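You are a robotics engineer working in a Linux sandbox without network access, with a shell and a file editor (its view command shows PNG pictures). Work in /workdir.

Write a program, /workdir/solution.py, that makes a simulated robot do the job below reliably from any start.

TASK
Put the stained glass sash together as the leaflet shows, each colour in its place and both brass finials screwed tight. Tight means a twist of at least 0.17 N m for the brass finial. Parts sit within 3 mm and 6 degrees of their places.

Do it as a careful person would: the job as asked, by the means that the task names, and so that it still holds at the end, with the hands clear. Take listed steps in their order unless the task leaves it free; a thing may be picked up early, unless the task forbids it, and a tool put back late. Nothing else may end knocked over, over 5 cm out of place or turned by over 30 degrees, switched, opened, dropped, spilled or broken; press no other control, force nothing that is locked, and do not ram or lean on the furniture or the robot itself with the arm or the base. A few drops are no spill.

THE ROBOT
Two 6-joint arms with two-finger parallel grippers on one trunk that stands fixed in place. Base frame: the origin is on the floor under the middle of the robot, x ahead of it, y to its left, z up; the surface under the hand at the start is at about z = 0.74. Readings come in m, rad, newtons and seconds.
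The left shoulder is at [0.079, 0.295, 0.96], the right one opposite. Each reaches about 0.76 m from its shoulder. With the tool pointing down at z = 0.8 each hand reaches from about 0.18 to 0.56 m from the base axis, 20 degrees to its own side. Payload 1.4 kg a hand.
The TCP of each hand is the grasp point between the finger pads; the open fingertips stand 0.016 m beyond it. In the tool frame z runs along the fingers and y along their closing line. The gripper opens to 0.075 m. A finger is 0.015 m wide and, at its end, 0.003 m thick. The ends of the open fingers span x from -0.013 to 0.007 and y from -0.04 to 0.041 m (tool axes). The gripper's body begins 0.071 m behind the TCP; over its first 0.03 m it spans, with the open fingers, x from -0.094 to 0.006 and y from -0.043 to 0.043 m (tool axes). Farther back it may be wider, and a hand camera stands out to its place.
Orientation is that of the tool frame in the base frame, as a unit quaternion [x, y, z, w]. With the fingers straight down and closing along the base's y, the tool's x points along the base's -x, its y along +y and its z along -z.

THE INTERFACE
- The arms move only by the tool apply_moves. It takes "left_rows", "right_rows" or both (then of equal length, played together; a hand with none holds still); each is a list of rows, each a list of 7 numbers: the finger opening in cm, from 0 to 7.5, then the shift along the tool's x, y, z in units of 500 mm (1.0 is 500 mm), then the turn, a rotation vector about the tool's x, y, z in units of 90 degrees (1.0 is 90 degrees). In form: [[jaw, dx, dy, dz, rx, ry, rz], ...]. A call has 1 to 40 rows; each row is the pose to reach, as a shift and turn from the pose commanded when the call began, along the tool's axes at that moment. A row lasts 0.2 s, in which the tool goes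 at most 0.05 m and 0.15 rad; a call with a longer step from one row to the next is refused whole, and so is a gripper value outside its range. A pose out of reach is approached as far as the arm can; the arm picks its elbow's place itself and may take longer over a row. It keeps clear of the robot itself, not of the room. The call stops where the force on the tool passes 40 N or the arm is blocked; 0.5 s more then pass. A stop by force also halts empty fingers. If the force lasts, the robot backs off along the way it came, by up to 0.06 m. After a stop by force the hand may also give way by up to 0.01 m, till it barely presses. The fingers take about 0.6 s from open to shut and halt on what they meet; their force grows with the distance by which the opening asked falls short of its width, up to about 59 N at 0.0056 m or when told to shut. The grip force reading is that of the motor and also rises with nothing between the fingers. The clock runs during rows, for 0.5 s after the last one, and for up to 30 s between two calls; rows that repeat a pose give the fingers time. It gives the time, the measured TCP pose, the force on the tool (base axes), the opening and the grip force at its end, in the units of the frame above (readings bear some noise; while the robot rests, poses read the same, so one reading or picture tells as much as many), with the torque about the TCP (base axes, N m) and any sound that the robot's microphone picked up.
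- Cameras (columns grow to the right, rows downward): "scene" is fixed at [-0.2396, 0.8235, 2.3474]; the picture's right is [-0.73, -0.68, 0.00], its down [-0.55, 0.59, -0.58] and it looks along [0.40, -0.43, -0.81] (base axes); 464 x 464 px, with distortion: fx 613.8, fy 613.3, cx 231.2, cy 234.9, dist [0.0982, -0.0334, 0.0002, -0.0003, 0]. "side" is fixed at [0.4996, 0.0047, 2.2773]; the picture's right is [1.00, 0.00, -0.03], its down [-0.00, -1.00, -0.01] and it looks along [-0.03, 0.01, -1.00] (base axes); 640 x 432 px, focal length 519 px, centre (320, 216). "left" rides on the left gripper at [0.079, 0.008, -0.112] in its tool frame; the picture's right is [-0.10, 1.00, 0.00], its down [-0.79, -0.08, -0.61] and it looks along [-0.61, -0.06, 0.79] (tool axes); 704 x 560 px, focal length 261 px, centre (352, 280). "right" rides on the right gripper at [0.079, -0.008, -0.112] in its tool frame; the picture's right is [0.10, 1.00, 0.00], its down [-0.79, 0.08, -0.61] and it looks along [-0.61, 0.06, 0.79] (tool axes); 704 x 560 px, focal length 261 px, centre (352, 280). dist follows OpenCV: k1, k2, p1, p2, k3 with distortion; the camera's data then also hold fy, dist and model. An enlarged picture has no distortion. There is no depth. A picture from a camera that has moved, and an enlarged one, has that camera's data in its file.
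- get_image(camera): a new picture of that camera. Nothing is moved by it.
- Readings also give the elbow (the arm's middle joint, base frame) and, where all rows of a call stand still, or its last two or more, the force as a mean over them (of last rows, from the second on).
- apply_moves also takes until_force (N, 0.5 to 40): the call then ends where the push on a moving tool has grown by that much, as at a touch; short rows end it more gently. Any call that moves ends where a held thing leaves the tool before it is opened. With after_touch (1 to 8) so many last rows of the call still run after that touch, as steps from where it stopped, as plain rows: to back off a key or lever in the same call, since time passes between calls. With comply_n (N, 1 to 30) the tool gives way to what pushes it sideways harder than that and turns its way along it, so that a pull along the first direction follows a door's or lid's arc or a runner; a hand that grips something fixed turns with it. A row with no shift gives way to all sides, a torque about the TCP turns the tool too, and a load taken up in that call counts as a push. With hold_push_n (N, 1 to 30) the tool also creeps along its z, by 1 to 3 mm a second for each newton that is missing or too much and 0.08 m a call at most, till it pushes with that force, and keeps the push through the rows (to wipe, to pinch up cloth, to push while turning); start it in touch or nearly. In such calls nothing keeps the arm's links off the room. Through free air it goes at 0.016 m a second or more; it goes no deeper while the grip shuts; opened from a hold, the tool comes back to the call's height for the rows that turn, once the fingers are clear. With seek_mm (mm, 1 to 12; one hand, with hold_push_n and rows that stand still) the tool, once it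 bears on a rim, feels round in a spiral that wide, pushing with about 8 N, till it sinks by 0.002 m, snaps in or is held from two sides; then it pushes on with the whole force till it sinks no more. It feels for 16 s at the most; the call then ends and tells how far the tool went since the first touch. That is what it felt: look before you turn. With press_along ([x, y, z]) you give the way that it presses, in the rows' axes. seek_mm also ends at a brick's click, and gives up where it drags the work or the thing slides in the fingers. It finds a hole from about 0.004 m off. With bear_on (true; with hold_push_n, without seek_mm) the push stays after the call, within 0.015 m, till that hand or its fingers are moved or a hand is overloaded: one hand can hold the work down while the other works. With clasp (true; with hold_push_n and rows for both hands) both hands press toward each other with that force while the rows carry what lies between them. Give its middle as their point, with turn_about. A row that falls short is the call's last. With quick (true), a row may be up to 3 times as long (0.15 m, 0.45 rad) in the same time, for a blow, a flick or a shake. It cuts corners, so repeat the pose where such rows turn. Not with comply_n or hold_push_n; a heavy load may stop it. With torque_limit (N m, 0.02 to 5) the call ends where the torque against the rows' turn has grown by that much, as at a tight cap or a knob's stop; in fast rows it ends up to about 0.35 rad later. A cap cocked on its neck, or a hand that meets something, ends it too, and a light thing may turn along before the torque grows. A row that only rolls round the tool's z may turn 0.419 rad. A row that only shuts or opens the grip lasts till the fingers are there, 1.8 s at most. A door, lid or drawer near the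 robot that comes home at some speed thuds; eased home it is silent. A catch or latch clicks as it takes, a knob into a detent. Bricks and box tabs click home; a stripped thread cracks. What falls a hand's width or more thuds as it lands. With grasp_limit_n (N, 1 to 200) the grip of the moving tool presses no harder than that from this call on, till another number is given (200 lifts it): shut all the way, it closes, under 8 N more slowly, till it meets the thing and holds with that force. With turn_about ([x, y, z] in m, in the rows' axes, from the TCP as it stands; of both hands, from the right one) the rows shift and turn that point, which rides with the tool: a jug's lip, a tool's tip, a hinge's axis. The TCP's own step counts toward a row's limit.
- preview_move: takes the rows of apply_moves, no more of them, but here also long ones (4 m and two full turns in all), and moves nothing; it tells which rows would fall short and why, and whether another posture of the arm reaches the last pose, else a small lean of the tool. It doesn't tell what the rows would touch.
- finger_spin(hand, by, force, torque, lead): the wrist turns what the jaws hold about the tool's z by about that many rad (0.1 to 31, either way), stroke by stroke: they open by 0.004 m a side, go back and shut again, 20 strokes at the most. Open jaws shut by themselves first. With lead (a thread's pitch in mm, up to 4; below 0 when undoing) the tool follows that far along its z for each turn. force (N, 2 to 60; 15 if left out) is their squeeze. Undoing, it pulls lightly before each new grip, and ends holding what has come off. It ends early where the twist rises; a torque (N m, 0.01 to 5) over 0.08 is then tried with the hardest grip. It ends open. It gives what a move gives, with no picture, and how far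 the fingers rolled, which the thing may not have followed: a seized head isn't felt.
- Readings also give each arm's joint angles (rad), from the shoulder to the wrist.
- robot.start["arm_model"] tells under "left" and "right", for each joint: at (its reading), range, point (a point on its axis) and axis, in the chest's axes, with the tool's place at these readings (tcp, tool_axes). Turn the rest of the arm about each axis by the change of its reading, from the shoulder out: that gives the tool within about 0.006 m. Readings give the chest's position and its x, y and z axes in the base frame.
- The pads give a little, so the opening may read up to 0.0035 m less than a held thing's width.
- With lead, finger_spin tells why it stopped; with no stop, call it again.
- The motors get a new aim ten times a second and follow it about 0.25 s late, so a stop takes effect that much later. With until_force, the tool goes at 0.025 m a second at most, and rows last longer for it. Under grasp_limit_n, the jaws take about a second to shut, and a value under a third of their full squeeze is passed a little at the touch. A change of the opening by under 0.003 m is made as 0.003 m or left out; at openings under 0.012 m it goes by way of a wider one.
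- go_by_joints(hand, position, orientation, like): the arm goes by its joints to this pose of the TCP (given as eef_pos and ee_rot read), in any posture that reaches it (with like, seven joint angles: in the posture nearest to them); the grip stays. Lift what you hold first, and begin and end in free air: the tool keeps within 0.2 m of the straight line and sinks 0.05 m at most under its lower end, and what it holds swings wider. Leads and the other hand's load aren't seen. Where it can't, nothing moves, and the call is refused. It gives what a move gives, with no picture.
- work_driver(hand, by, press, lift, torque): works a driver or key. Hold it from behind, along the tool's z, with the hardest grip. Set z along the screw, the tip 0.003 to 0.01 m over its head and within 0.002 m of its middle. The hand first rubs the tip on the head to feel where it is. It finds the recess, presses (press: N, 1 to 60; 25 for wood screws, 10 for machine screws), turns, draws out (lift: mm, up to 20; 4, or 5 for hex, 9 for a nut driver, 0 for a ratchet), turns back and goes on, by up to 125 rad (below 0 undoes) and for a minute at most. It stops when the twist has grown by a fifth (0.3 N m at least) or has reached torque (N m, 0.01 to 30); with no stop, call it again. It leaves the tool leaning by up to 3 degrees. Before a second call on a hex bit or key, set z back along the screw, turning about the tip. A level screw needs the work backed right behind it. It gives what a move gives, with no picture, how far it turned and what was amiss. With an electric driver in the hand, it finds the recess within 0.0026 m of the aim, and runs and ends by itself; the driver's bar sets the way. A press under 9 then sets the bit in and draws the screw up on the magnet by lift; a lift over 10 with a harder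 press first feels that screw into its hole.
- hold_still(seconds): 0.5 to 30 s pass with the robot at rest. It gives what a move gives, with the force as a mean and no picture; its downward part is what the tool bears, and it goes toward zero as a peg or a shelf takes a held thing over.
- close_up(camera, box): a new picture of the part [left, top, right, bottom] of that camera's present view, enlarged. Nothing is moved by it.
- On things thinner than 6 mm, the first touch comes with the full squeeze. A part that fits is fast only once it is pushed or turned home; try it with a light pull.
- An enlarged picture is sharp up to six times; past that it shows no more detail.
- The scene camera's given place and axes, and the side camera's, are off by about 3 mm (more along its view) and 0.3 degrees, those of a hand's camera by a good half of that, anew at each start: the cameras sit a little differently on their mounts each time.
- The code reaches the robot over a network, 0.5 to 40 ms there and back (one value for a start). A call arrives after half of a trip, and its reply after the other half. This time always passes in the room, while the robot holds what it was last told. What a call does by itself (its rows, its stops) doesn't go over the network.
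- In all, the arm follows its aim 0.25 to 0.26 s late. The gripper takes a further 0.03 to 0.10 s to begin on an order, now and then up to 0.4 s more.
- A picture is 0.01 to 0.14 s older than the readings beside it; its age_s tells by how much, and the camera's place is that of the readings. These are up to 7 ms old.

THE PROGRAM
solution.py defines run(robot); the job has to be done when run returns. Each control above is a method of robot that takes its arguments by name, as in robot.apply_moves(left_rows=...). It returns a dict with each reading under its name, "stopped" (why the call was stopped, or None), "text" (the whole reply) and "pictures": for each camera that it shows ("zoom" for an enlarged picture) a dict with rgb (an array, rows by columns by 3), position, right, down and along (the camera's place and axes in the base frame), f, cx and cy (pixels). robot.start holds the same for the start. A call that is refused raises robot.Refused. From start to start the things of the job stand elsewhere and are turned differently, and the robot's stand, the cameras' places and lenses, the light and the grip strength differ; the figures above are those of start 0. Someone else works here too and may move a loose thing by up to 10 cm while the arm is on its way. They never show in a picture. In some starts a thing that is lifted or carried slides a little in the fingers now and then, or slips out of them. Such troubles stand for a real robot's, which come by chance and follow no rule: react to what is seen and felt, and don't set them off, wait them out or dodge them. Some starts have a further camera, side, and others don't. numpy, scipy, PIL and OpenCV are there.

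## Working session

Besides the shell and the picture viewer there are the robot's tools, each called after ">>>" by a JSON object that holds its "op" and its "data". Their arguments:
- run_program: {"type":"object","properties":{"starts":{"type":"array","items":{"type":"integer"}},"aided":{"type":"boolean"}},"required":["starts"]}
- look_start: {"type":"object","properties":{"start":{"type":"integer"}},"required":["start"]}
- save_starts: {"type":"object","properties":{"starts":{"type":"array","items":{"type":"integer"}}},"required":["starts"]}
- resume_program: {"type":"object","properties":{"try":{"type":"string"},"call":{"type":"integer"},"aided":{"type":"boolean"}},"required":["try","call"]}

Start 0 reads:
t: 0.0
left_eef_pos: [0.3325, 0.2111, 0.9863]
left_ee_rot: [0.0, 1.0, -0.004, -0.001]
left_wrist_force: [-0.6, 0.7, 0.2]
left_wrist_torque: [-0.01, -0.03, 0.03]
left_grip_width: 0.075
left_gripper_force: 0.0
left_joint angles: [0.271, 0.216, 0.0, 1.56, 1.365, 1.564, 0.271]
left_elbow: [0.1339, 0.28, 1.2181]
right_eef_pos: [0.2532, -0.0988, 1.0297]
right_ee_rot: [-0.003, 1.0, 0.005, -0.002]
right_wrist_force: [0.0, -0.3, 0.0]
right_wrist_torque: [0.03, 0.01, 0.02]
right_grip_width: 0.075
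right_gripper_force: 0.0
right_joint angles: [0.698, 0.162, 0.0, 1.45, 1.524, 1.56, 0.695]
right_elbow: [0.108, -0.2602, 1.2209]
chest position: [-0.0001, 0.0, 0.9601]
chest axes: [[1.0, 0.0, 0.0], [0.0, 1.0, 0.0], [0.0, 0.0, 1.0]]
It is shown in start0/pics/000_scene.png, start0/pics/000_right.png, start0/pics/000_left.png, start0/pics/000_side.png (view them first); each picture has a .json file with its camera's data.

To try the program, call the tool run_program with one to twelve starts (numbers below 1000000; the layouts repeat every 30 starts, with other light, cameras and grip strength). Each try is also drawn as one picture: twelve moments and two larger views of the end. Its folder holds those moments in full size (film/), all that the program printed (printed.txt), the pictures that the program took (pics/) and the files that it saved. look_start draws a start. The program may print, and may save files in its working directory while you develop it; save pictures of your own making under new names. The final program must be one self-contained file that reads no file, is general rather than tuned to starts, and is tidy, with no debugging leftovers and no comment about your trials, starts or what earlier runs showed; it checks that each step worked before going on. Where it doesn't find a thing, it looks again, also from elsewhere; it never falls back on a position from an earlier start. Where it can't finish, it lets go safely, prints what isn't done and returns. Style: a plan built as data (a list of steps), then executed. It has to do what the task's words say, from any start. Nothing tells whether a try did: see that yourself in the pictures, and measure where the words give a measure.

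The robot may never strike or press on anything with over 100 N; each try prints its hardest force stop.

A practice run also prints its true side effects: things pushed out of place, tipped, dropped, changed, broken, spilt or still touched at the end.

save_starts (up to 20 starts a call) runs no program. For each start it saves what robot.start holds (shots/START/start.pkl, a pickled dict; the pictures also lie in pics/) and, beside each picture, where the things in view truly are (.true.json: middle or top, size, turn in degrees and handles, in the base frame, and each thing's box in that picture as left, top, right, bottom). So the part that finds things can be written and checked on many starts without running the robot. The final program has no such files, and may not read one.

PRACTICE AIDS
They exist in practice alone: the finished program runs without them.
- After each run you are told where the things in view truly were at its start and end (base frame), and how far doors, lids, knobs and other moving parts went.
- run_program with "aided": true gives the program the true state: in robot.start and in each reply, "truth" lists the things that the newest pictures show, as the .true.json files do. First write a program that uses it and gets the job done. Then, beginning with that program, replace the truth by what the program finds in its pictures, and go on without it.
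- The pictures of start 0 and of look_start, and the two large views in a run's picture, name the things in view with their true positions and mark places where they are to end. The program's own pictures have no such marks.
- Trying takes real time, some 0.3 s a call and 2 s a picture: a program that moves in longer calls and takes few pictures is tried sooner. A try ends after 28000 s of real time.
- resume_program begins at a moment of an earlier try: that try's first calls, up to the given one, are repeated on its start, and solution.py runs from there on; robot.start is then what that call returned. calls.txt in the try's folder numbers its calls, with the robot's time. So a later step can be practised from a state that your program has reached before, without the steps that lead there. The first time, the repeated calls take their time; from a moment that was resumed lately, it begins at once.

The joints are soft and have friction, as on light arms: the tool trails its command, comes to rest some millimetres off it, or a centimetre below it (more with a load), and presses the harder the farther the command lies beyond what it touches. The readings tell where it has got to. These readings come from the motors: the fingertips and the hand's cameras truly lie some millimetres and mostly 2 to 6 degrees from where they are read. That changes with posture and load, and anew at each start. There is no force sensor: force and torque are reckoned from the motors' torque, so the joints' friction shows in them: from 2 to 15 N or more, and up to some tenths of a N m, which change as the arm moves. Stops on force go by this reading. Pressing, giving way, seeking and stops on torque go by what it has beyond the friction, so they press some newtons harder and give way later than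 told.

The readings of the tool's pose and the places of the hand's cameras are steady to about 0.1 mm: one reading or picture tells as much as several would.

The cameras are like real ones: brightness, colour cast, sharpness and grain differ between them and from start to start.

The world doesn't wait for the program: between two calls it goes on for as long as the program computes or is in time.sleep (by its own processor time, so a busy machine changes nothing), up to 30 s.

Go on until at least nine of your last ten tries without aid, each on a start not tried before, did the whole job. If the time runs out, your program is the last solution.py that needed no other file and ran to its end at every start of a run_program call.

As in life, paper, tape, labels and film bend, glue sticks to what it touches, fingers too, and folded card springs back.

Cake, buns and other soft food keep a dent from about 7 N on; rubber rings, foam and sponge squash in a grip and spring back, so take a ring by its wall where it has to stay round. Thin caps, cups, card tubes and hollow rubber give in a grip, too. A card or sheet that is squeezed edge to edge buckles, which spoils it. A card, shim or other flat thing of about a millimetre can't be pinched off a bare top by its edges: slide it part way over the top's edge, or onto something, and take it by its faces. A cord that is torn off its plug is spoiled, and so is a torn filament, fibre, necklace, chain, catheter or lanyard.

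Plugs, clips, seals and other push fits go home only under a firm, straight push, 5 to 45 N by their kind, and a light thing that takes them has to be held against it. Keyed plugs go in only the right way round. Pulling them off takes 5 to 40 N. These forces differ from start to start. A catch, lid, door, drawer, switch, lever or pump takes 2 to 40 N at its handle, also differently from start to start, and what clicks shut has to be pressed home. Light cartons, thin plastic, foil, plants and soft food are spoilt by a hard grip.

```bash
cd /workdir; ls -laR . | head -50; nproc; free -g; python3 -c "import cv2, scipy, numpy; print(cv2.__version__, scipy.__version__, numpy.__version__)"; cat start0/pics/*.json
```

```text
.:
total 16
drwxr-xr-x  4 agent agent 4096 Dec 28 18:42 .
drwxr-xr-x 22 root  root  4096 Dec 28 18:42 ..
drwxr-xr-x  2 agent agent 4096 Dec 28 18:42 pics
drwxr-xr-x  3 agent agent 4096 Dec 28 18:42 start0

./pics:
total 8
drwxr-xr-x 2 agent agent 4096 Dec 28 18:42 .
drwxr-xr-x 4 agent agent 4096 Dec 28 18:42 ..

./start0:
total 12
drwxr-xr-x 3 agent agent 4096 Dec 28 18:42 .
drwxr-xr-x 4 agent agent 4096 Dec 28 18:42 ..
drwxr-xr-x 2 agent agent 4096 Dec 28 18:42 pics

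./start0/pics:
total 1752
drwxr-xr-x 2 agent agent   4096 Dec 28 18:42 .
drwxr-xr-x 3 agent agent   4096 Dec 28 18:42 ..
-rw-r--r-- 1 agent agent    199 Jan  1  1970 000_left.json
-rw-r--r-- 1 agent agent 457467 Jan  1  1970 000_left.png
-rw-r--r-- 1 agent agent    198 Jan  1  1970 000_right.json
-rw-r--r-- 1 agent agent 510744 Jan  1  1970 000_right.png
-rw-r--r-- 1 agent agent    279 Jan  1  1970 000_scene.json
-rw-r--r-- 1 agent agent 340658 Jan  1  1970 000_scene.png
-rw-r--r-- 1 agent agent    196 Jan  1  1970 000_side.json
-rw-r--r-- 1 agent agent 453090 Jan  1  1970 000_side.png
2
               total        used        free      shared  buff/cache   available
Mem:               3           0           3           0           0           3
Swap:              0           0           0
4.12.0 1.16.1 2.3.5
{"position": [0.2532, 0.2195, 1.0999], "right": [0.0994, 0.995, -0.0071], "down": [0.7887, -0.0744, 0.6103], "along": [0.6067, -0.0661, -0.7922], "f": 260.6, "cx": 352.0, "cy": 280.0, "age_s": 0.032}{"position": [0.1743, -0.1085, 1.1414], "right": [-0.1002, 0.9949, 0.012], "down": [0.7896, 0.0721, 0.6094], "along": [0.6054, 0.0706, -0.7928], "f": 260.6, "cx": 352.0, "cy": 280.0, "age_s": 0.028}{"position": [-0.2396, 0.8235, 2.3474], "right": [-0.7316, -0.6817, 0.0], "down": [-0.5543, 0.5949, -0.5821], "along": [0.3969, -0.4259, -0.8131], "f": 613.8, "cx": 231.2, "cy": 234.9, "fy": 613.3, "dist": [0.0982, -0.0334, 0.0002, -0.0003, 0], "model": "radial", "age_s": 0.093}{"position": [0.4996, 0.0047, 2.2773], "right": [0.9997, 0.0, -0.0262], "down": [-0.0002, -1.0, -0.0093], "along": [-0.0262, 0.0093, -0.9996], "f": 519.2, "cx": 320.0, "cy": 216.0, "age_s": 0.057}
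```

View /workdir/start0/pics/000_scene.png

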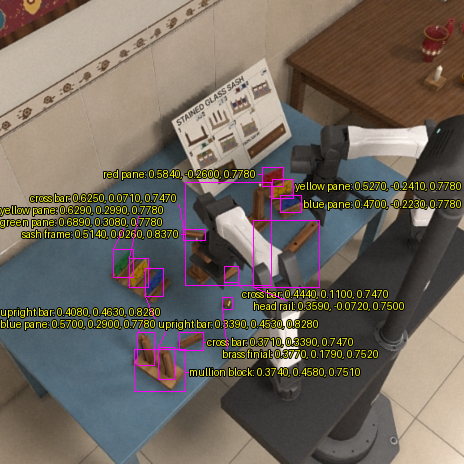

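View /workdir/start0/pics/000_side.png

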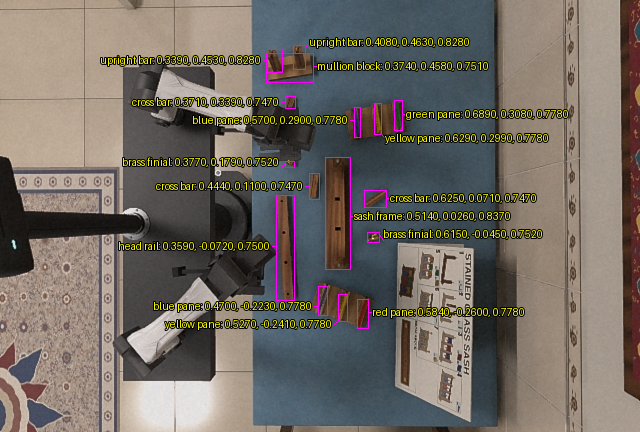

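View /workdir/start0/pics/000_left.png

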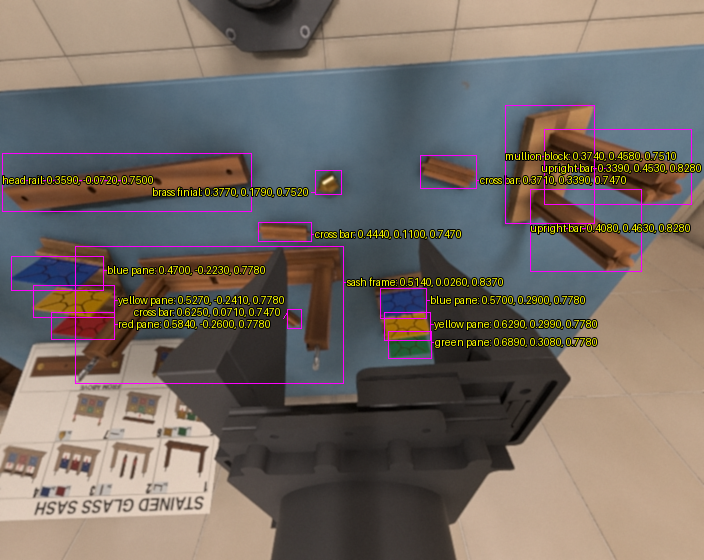

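View /workdir/start0/pics/000_right.png

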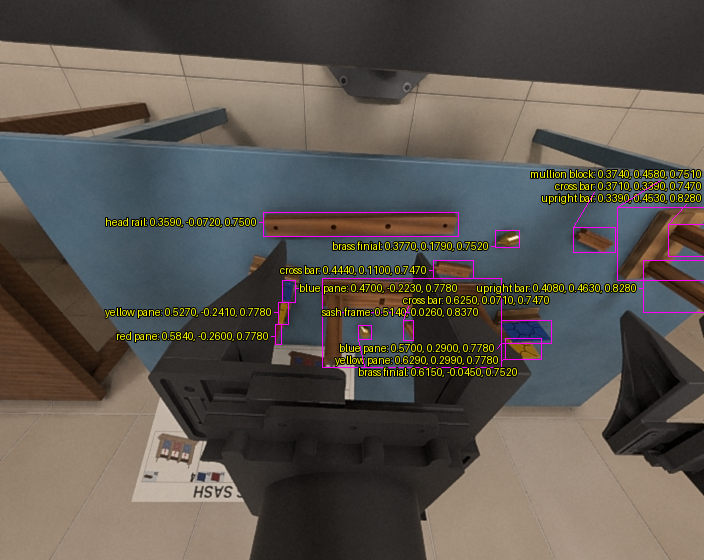

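>>> {"op": "save_starts", "data": {"starts": [0,1,2,3,4,5,6,7,8,9,10,11,12,13,14,15,16,17,18,19]}}

```text
shots/0: start.pkl, pics/000_scene.true.json, pics/000_right.true.json, pics/000_left.true.json, pics/000_side.true.json
shots/1: start.pkl, pics/000_scene.true.json, pics/000_right.true.json, pics/000_left.true.json, pics/000_side.true.json
shots/2: start.pkl, pics/000_scene.true.json, pics/000_right.true.json, pics/000_left.true.json, pics/000_side.true.json
shots/3: start.pkl, pics/000_scene.true.json, pics/000_right.true.json, pics/000_left.true.json, pics/000_side.true.json
shots/4: start.pkl, pics/000_scene.true.json, pics/000_right.true.json, pics/000_left.true.json, pics/000_side.true.json
shots/5: start.pkl, pics/000_scene.true.json, pics/000_right.true.json, pics/000_left.true.json, pics/000_side.true.json
shots/6: start.pkl, pics/000_scene.true.json, pics/000_right.true.json, pics/000_left.true.json, pics/000_side.true.json
shots/7: start.pkl, pics/000_scene.true.json, pics/000_right.true.json, pics/000_left.true.json, pics/000_side.true.json
shots/8: start.pkl, pics/000_scene.true.json, pics/000_right.true.json, pics/000_left.true.json, pics/000_side.true.json
shots/9: start.pkl, pics/000_scene.true.json, pics/000_right.true.json, pics/000_left.true.json, pics/000_side.true.json
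shots/10: start.pkl, pics/000_scene.true.json, pics/000_right.true.json, pics/000_left.true.json, pics/000_side.true.json
shots/11: start.pkl, pics/000_scene.true.json, pics/000_right.true.json, pics/000_left.true.json, pics/000_side.true.json
shots/12: start.pkl, pics/000_scene.true.json, pics/000_right.true.json, pics/000_left.true.json, pics/000_side.true.json
shots/13: start.pkl, pics/000_scene.true.json, pics/000_right.true.json, pics/000_left.true.json, pics/000_side.true.json
shots/14: start.pkl, pics/000_scene.true.json, pics/000_right.true.json, pics/000_left.true.json, pics/000_side.true.json
shots/15: start.pkl, pics/000_scene.true.json, pics/000_right.true.json, pics/000_left.true.json, pics/000_side.true.json
shots/16: start.pkl, pics/000_scene.true.json, pics/000_right.true.json, pics/000_left.true.json, pics/000_side.true.json
shots/17: start.pkl, pics/000_scene.true.json, pics/000_right.true.json, pics/000_left.true.json, pics/000_side.true.json
shots/18: start.pkl, pics/000_scene.true.json, pics/000_right.true.json, pics/000_left.true.json, pics/000_side.true.json
shots/19: start.pkl, pics/000_scene.true.json, pics/000_right.true.json, pics/000_left.true.json, pics/000_side.true.json
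```

>>> {"op": "save_starts", "data": {"starts": [20,21,22,23,24,25,26,27,28,29]}}

```text
shots/20: start.pkl, pics/000_scene.true.json, pics/000_right.true.json, pics/000_left.true.json, pics/000_side.true.json
shots/21: start.pkl, pics/000_scene.true.json, pics/000_right.true.json, pics/000_left.true.json, pics/000_side.true.json
shots/22: start.pkl, pics/000_scene.true.json, pics/000_right.true.json, pics/000_left.true.json, pics/000_side.true.json
shots/23: start.pkl, pics/000_scene.true.json, pics/000_right.true.json, pics/000_left.true.json, pics/000_side.true.json
shots/24: start.pkl, pics/000_scene.true.json, pics/000_right.true.json, pics/000_left.true.json, pics/000_side.true.json
shots/25: start.pkl, pics/000_scene.true.json, pics/000_right.true.json, pics/000_left.true.json, pics/000_side.true.json
shots/26: start.pkl, pics/000_scene.true.json, pics/000_right.true.json, pics/000_left.true.json, pics/000_side.true.json
shots/27: start.pkl, pics/000_scene.true.json, pics/000_right.true.json, pics/000_left.true.json, pics/000_side.true.json
shots/28: start.pkl, pics/000_scene.true.json, pics/000_right.true.json, pics/000_left.true.json, pics/000_side.true.json
shots/29: start.pkl, pics/000_scene.true.json, pics/000_right.true.json, pics/000_left.true.json, pics/000_side.true.json
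```

```bash
cd /workdir; ls shots/0 shots/0/pics; cat shots/0/pics/000_side.true.json; echo; python3 -c "
import pickle
s=pickle.load(open('shots/0/start.pkl','rb'))
for k,v in s.items():
    if k=='pictures':
        for c,p in v.items(): print(c,{a:(b.shape if a=='rgb' else b) for a,b in p.items()})
    else: print(k,v)
"
```

```text
shots/0:
pics
start.pkl

shots/0/pics:
000_left.json
000_left.png
000_left.true.json
000_right.json
000_right.png
000_right.true.json
000_scene.json
000_scene.png
000_scene.true.json
000_side.json
000_side.png
000_side.true.json
{"time_s": 0.0, "things": [{"name": "sash frame", "centre": [0.514, 0.026, 0.837], "size": [0.326, 0.07, 0.195], "yaw": -90.0, "tilt": 0, "foot_top_z": [0.74, 0.935], "box": [325, 157, 350, 269]}, {"name": "upright bar", "centre": [0.339, 0.453, 0.828], "size": [0.02, 0.024, 0.164], "yaw": -82.0, "tilt": 0, "foot_top_z": [0.746, 0.91], "box": [267, 49, 282, 72]}, {"name": "upright bar", "centre": [0.408, 0.463, 0.828], "size": [0.02, 0.024, 0.164], "yaw": -82.0, "tilt": 0, "foot_top_z": [0.746, 0.91], "box": [293, 45, 305, 69]}, {"name": "blue pane", "centre": [0.57, 0.29, 0.778], "size": [0.076, 0.004, 0.064], "yaw": -81.0, "tilt": 0, "foot_top_z": [0.746, 0.81], "box": [354, 107, 360, 137]}, {"name": "red pane", "centre": [0.584, -0.26, 0.778], "size": [0.076, 0.004, 0.064], "yaw": -108.0, "tilt": 0, "foot_top_z": [0.746, 0.81], "box": [357, 299, 368, 328]}, {"name": "blue pane", "centre": [0.47, -0.223, 0.778], "size": [0.076, 0.004, 0.064], "yaw": -108.0, "tilt": 0, "foot_top_z": [0.746, 0.81], "box": [318, 286, 327, 315]}, {"name": "yellow pane", "centre": [0.527, -0.241, 0.778], "size": [0.076, 0.004, 0.064], "yaw": -108.0, "tilt": 0, "foot_top_z": [0.746, 0.81], "box": [338, 294, 347, 321]}, {"name": "green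 pane", "centre": [0.689, 0.308, 0.778], "size": [0.076, 0.004, 0.064], "yaw": -81.0, "tilt": 0, "foot_top_z": [0.746, 0.81], "box": [394, 100, 402, 130]}, {"name": "yellow pane", "centre": [0.629, 0.299, 0.778], "size": [0.076, 0.004, 0.064], "yaw": -81.0, "tilt": 0, "foot_top_z": [0.746, 0.81], "box": [374, 103, 381, 134]}, {"name": "cross bar", "centre": [0.371, 0.339, 0.747], "size": [0.076, 0.02, 0.014], "yaw": -109.0, "tilt": 0, "foot_top_z": [0.74, 0.754], "box": [285, 96, 295, 108]}, {"name": "cross bar", "centre": [0.444, 0.11, 0.747], "size": [0.076, 0.02, 0.014], "yaw": -98.0, "tilt": 0, "foot_top_z": [0.74, 0.754], "box": [309, 173, 319, 199]}, {"name": "cross bar", "centre": [0.625, 0.071, 0.747], "size": [0.076, 0.02, 0.014], "yaw": 34.0, "tilt": 0, "foot_top_z": [0.74, 0.754], "box": [364, 190, 386, 207]}, {"name": "head rail", "centre": [0.359, -0.072, 0.75], "size": [0.306, 0.03, 0.02], "yaw": 94.0, "tilt": 0, "foot_top_z": [0.74, 0.76], "box": [276, 195, 294, 300]}, {"name": "brass finial", "centre": [0.377, 0.179, 0.752], "size": [0.025, 0.025, 0.032], "yaw": -73.0, "tilt": 90, "foot_top_z": [0.74, 0.765], "box": [285, 161, 294, 167]}, {"name": "brass finial", "centre": [0.615, -0.045, 0.752], "size": [0.025, 0.025, 0.032], "yaw": -154.0, "tilt": 90, "foot_top_z": [0.74, 0.765], "box": [367, 232, 379, 242]}, {"name": "mullion block", "centre": [0.374, 0.458, 0.751], "size": [0.06, 0.13, 0.023], "yaw": -82.0, "tilt": 0, "foot_top_z": [0.74, 0.763], "box": [266, 53, 313, 82]}]}
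stopped None
text t: 0.0
left_eef_pos: [0.3325, 0.2111, 0.9863]
left_ee_rot: [0.0, 1.0, -0.004, -0.001]
left_wrist_force: [-0.6, 0.7, 0.2]
left_wrist_torque: [-0.01, -0.03, 0.03]
left_grip_width: 0.075
left_gripper_force: 0.0
left_joint angles: [0.271, 0.216, 0.0, 1.56, 1.365, 1.564, 0.271]
left_elbow: [0.1339, 0.28, 1.2181]
right_eef_pos: [0.2532, -0.0988, 1.0297]
right_ee_rot: [-0.003, 1.0, 0.005, -0.002]
right_wrist_force: [0.0, -0.3, 0.0]
right_wrist_torque: [0.03, 0.01, 0.02]
right_grip_width: 0.075
right_gripper_force: 0.0
right_joint angles: [0.698, 0.162, 0.0, 1.45, 1.524, 1.56, 0.695]
right_elbow: [0.108, -0.2602, 1.2209]
chest position: [-0.0001, 0.0, 0.9601]
chest axes: [[1.0, 0.0, 0.0], [0.0, 1.0, 0.0], [0.0, 0.0, 1.0]]
t 0.0
left_eef_pos [0.3325, 0.2111, 0.9863]
left_ee_rot [0.0, 1.0, -0.004, -0.001]
left_wrist_force [-0.6, 0.7, 0.2]
left_wrist_torque [-0.01, -0.03, 0.03]
left_grip_width 0.075
left_gripper_force 0.0
left_joint angles [0.271, 0.216, 0.0, 1.56, 1.365, 1.564, 0.271]
left_elbow [0.1339, 0.28, 1.2181]
right_eef_pos [0.2532, -0.0988, 1.0297]
right_ee_rot [-0.003, 1.0, 0.005, -0.002]
right_wrist_force [0.0, -0.3, 0.0]
right_wrist_torque [0.03, 0.01, 0.02]
right_grip_width 0.075
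right_gripper_force 0.0
right_joint angles [0.698, 0.162, 0.0, 1.45, 1.524, 1.56, 0.695]
right_elbow [0.108, -0.2602, 1.2209]
chest position [-0.0001, 0.0, 0.9601]
chest axes [[1.0, 0.0, 0.0], [0.0, 1.0, 0.0], [0.0, 0.0, 1.0]]
scene {'position': array([-0.2396,  0.8235,  2.3474]), 'right': array([-0.7316, -0.6817,  0.    ]), 'down': array([-0.5543,  0.5949, -0.5821]), 'along': array([ 0.3969, -0.4259, -0.8131]), 'f': 613.8, 'cx': 231.2, 'cy': 234.9, 'fy': 613.3, 'dist': array([ 0.0982, -0.0334,  0.0002, -0.0003,  0.    ]), 'model': 'radial', 'age_s': 0.093, 'rgb': (464, 464, 3)}
right {'position': array([ 0.1743, -0.1085,  1.1414]), 'right': array([-0.1002,  0.9949,  0.012 ]), 'down': array([0.7896, 0.0721, 0.6094]), 'along': array([ 0.6054,  0.0706, -0.7928]), 'f': 260.6, 'cx': 352.0, 'cy': 280.0, 'age_s': 0.028, 'rgb': (560, 704, 3)}
left {'position': array([0.2532, 0.2195, 1.0999]), 'right': array([ 0.0994,  0.995 , -0.0071]), 'down': array([ 0.7887, -0.0744,  0.6103]), 'along': array([ 0.6067, -0.0661, -0.7922]), 'f': 260.6, 'cx': 352.0, 'cy': 280.0, 'age_s': 0.032, 'rgb': (560, 704, 3)}
side {'position': array([0.4996, 0.0047, 2.2773]), 'right': array([ 0.9997,  0.    , -0.0262]), 'down': array([-2.0e-04, -1.0e+00, -9.3e-03]), 'along': array([-0.0262,  0.0093, -0.9996]), 'f': 519.2, 'cx': 320.0, 'cy': 216.0, 'age_s': 0.057, 'rgb': (432, 640, 3)}
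arm_model {'left': {'at': [0.26965, 0.2159, 0.0, 1.5605, 1.3652, 1.56294, 0.26983], 'range': [[-2.58309, 3.01942], [-1.53589, 2.05949], [0.0, 0.0], [0.03491, 3.05433], [-1.53589, 1.53589], [0.03491, 3.10669], [-2.05949, 2.05949]], 'point': [[0.06, 0.3, -0.0409], [0.0793, 0.2946, 0.0], [0.0793, 0.2946, 0.0], [0.1338, 0.2796, 0.2579], [0.3768, 0.2124, 0.2666], [0.4148, 0.2019, 0.1926], [0.3767, 0.2122, 0.1573]], 'axis': [[0.0, 0.0, -1.0], [0.2664, 0.9639, 0.0], [0.0, 0.0, 0.0], [0.2664, 0.9639, 0.0], [0.2664, 0.9639, 0.0], [0.9639, -0.2664, 0.0], [0.0021, 0.0075, 1.0]], 'slides': [False, False, False, False, False, False, False], 'tcp': [0.3324, 0.2112, 0.0264], 'tool_axes': [[-1.0, -0.0001, 0.0021], [-0.0001, 1.0, -0.0075], [-0.0021, -0.0075, -1.0]]}, 'right': {'at': [0.69813, 0.16214, 0.0, 1.45124, 1.52402, 1.55998, 0.69377], 'range': [[-2.58309, 3.01942], [-1.53589, 2.05949], [0.0, 0.0], [0.03491, 3.05433], [-1.53589, 1.53589], [0.03491, 3.10669], [-2.05949, 2.05949]], 'point': [[0.06, -0.3, -0.0409], [0.0753, -0.2871, 0.0], [0.0753, -0.2871, 0.0], [0.108, -0.2597, 0.2605], [0.2974, -0.1007, 0.3101], [0.3279, -0.0752, 0.2362], [0.2975, -0.1002, 0.2008]], 'axis': [[0.0, 0.0, 1.0], [-0.6428, 0.766, 0.0], [0.0, 0.0, 0.0], [-0.6428, 0.766, 0.0], [-0.6428, 0.766, 0.0], [-0.766, -0.6428, -0.0042], [-0.0037, 0.011, -0.9999]], 'slides': [False, False, False, False, False, False, False], 'tcp': [0.2531, -0.0989, 0.0699], 'tool_axes': [[-1.0, -0.0044, 0.0037], [-0.0043, 0.9999, 0.011], [-0.0037, 0.011, -0.9999]]}}
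```

>>> {"op": "look_start", "data": {"start": 1}}

```text
t: 0.0
left_eef_pos: [0.2393, 0.4897, 0.986]
left_ee_rot: [-0.002, 1.0, 0.01, -0.001]
left_wrist_force: [-0.4, -0.1, -0.8]
left_wrist_torque: [-0.03, -0.01, -0.03]
left_grip_width: 0.075
left_gripper_force: 0.0
left_joint angles: [-0.695, 0.07, 0.0, 1.731, 1.33, 1.587, -0.691]
left_elbow: [0.0901, 0.3249, 1.223]
right_eef_pos: [0.2659, -0.0603, 0.9879]
right_ee_rot: [-0.003, 1.0, 0.005, 0.0]
right_wrist_force: [0.1, -0.4, 0.8]
right_wrist_torque: [-0.03, 0.01, -0.02]
right_grip_width: 0.075
right_gripper_force: 0.0
right_joint angles: [0.763, 0.279, 0.0, 1.475, 1.381, 1.564, 0.757]
right_elbow: [0.127, -0.236, 1.214]
chest position: [-0.0, -0.0001, 0.96]
chest axes: [[1.0, 0.0, 0.0], [0.0, 1.0, 0.0], [0.0, 0.0, 1.0]]
pictures: runs/003_start1/pics/000_scene.png, runs/003_start1/pics/000_right.png, runs/003_start1/pics/000_left.png, runs/003_start1/pics/000_side.png
```

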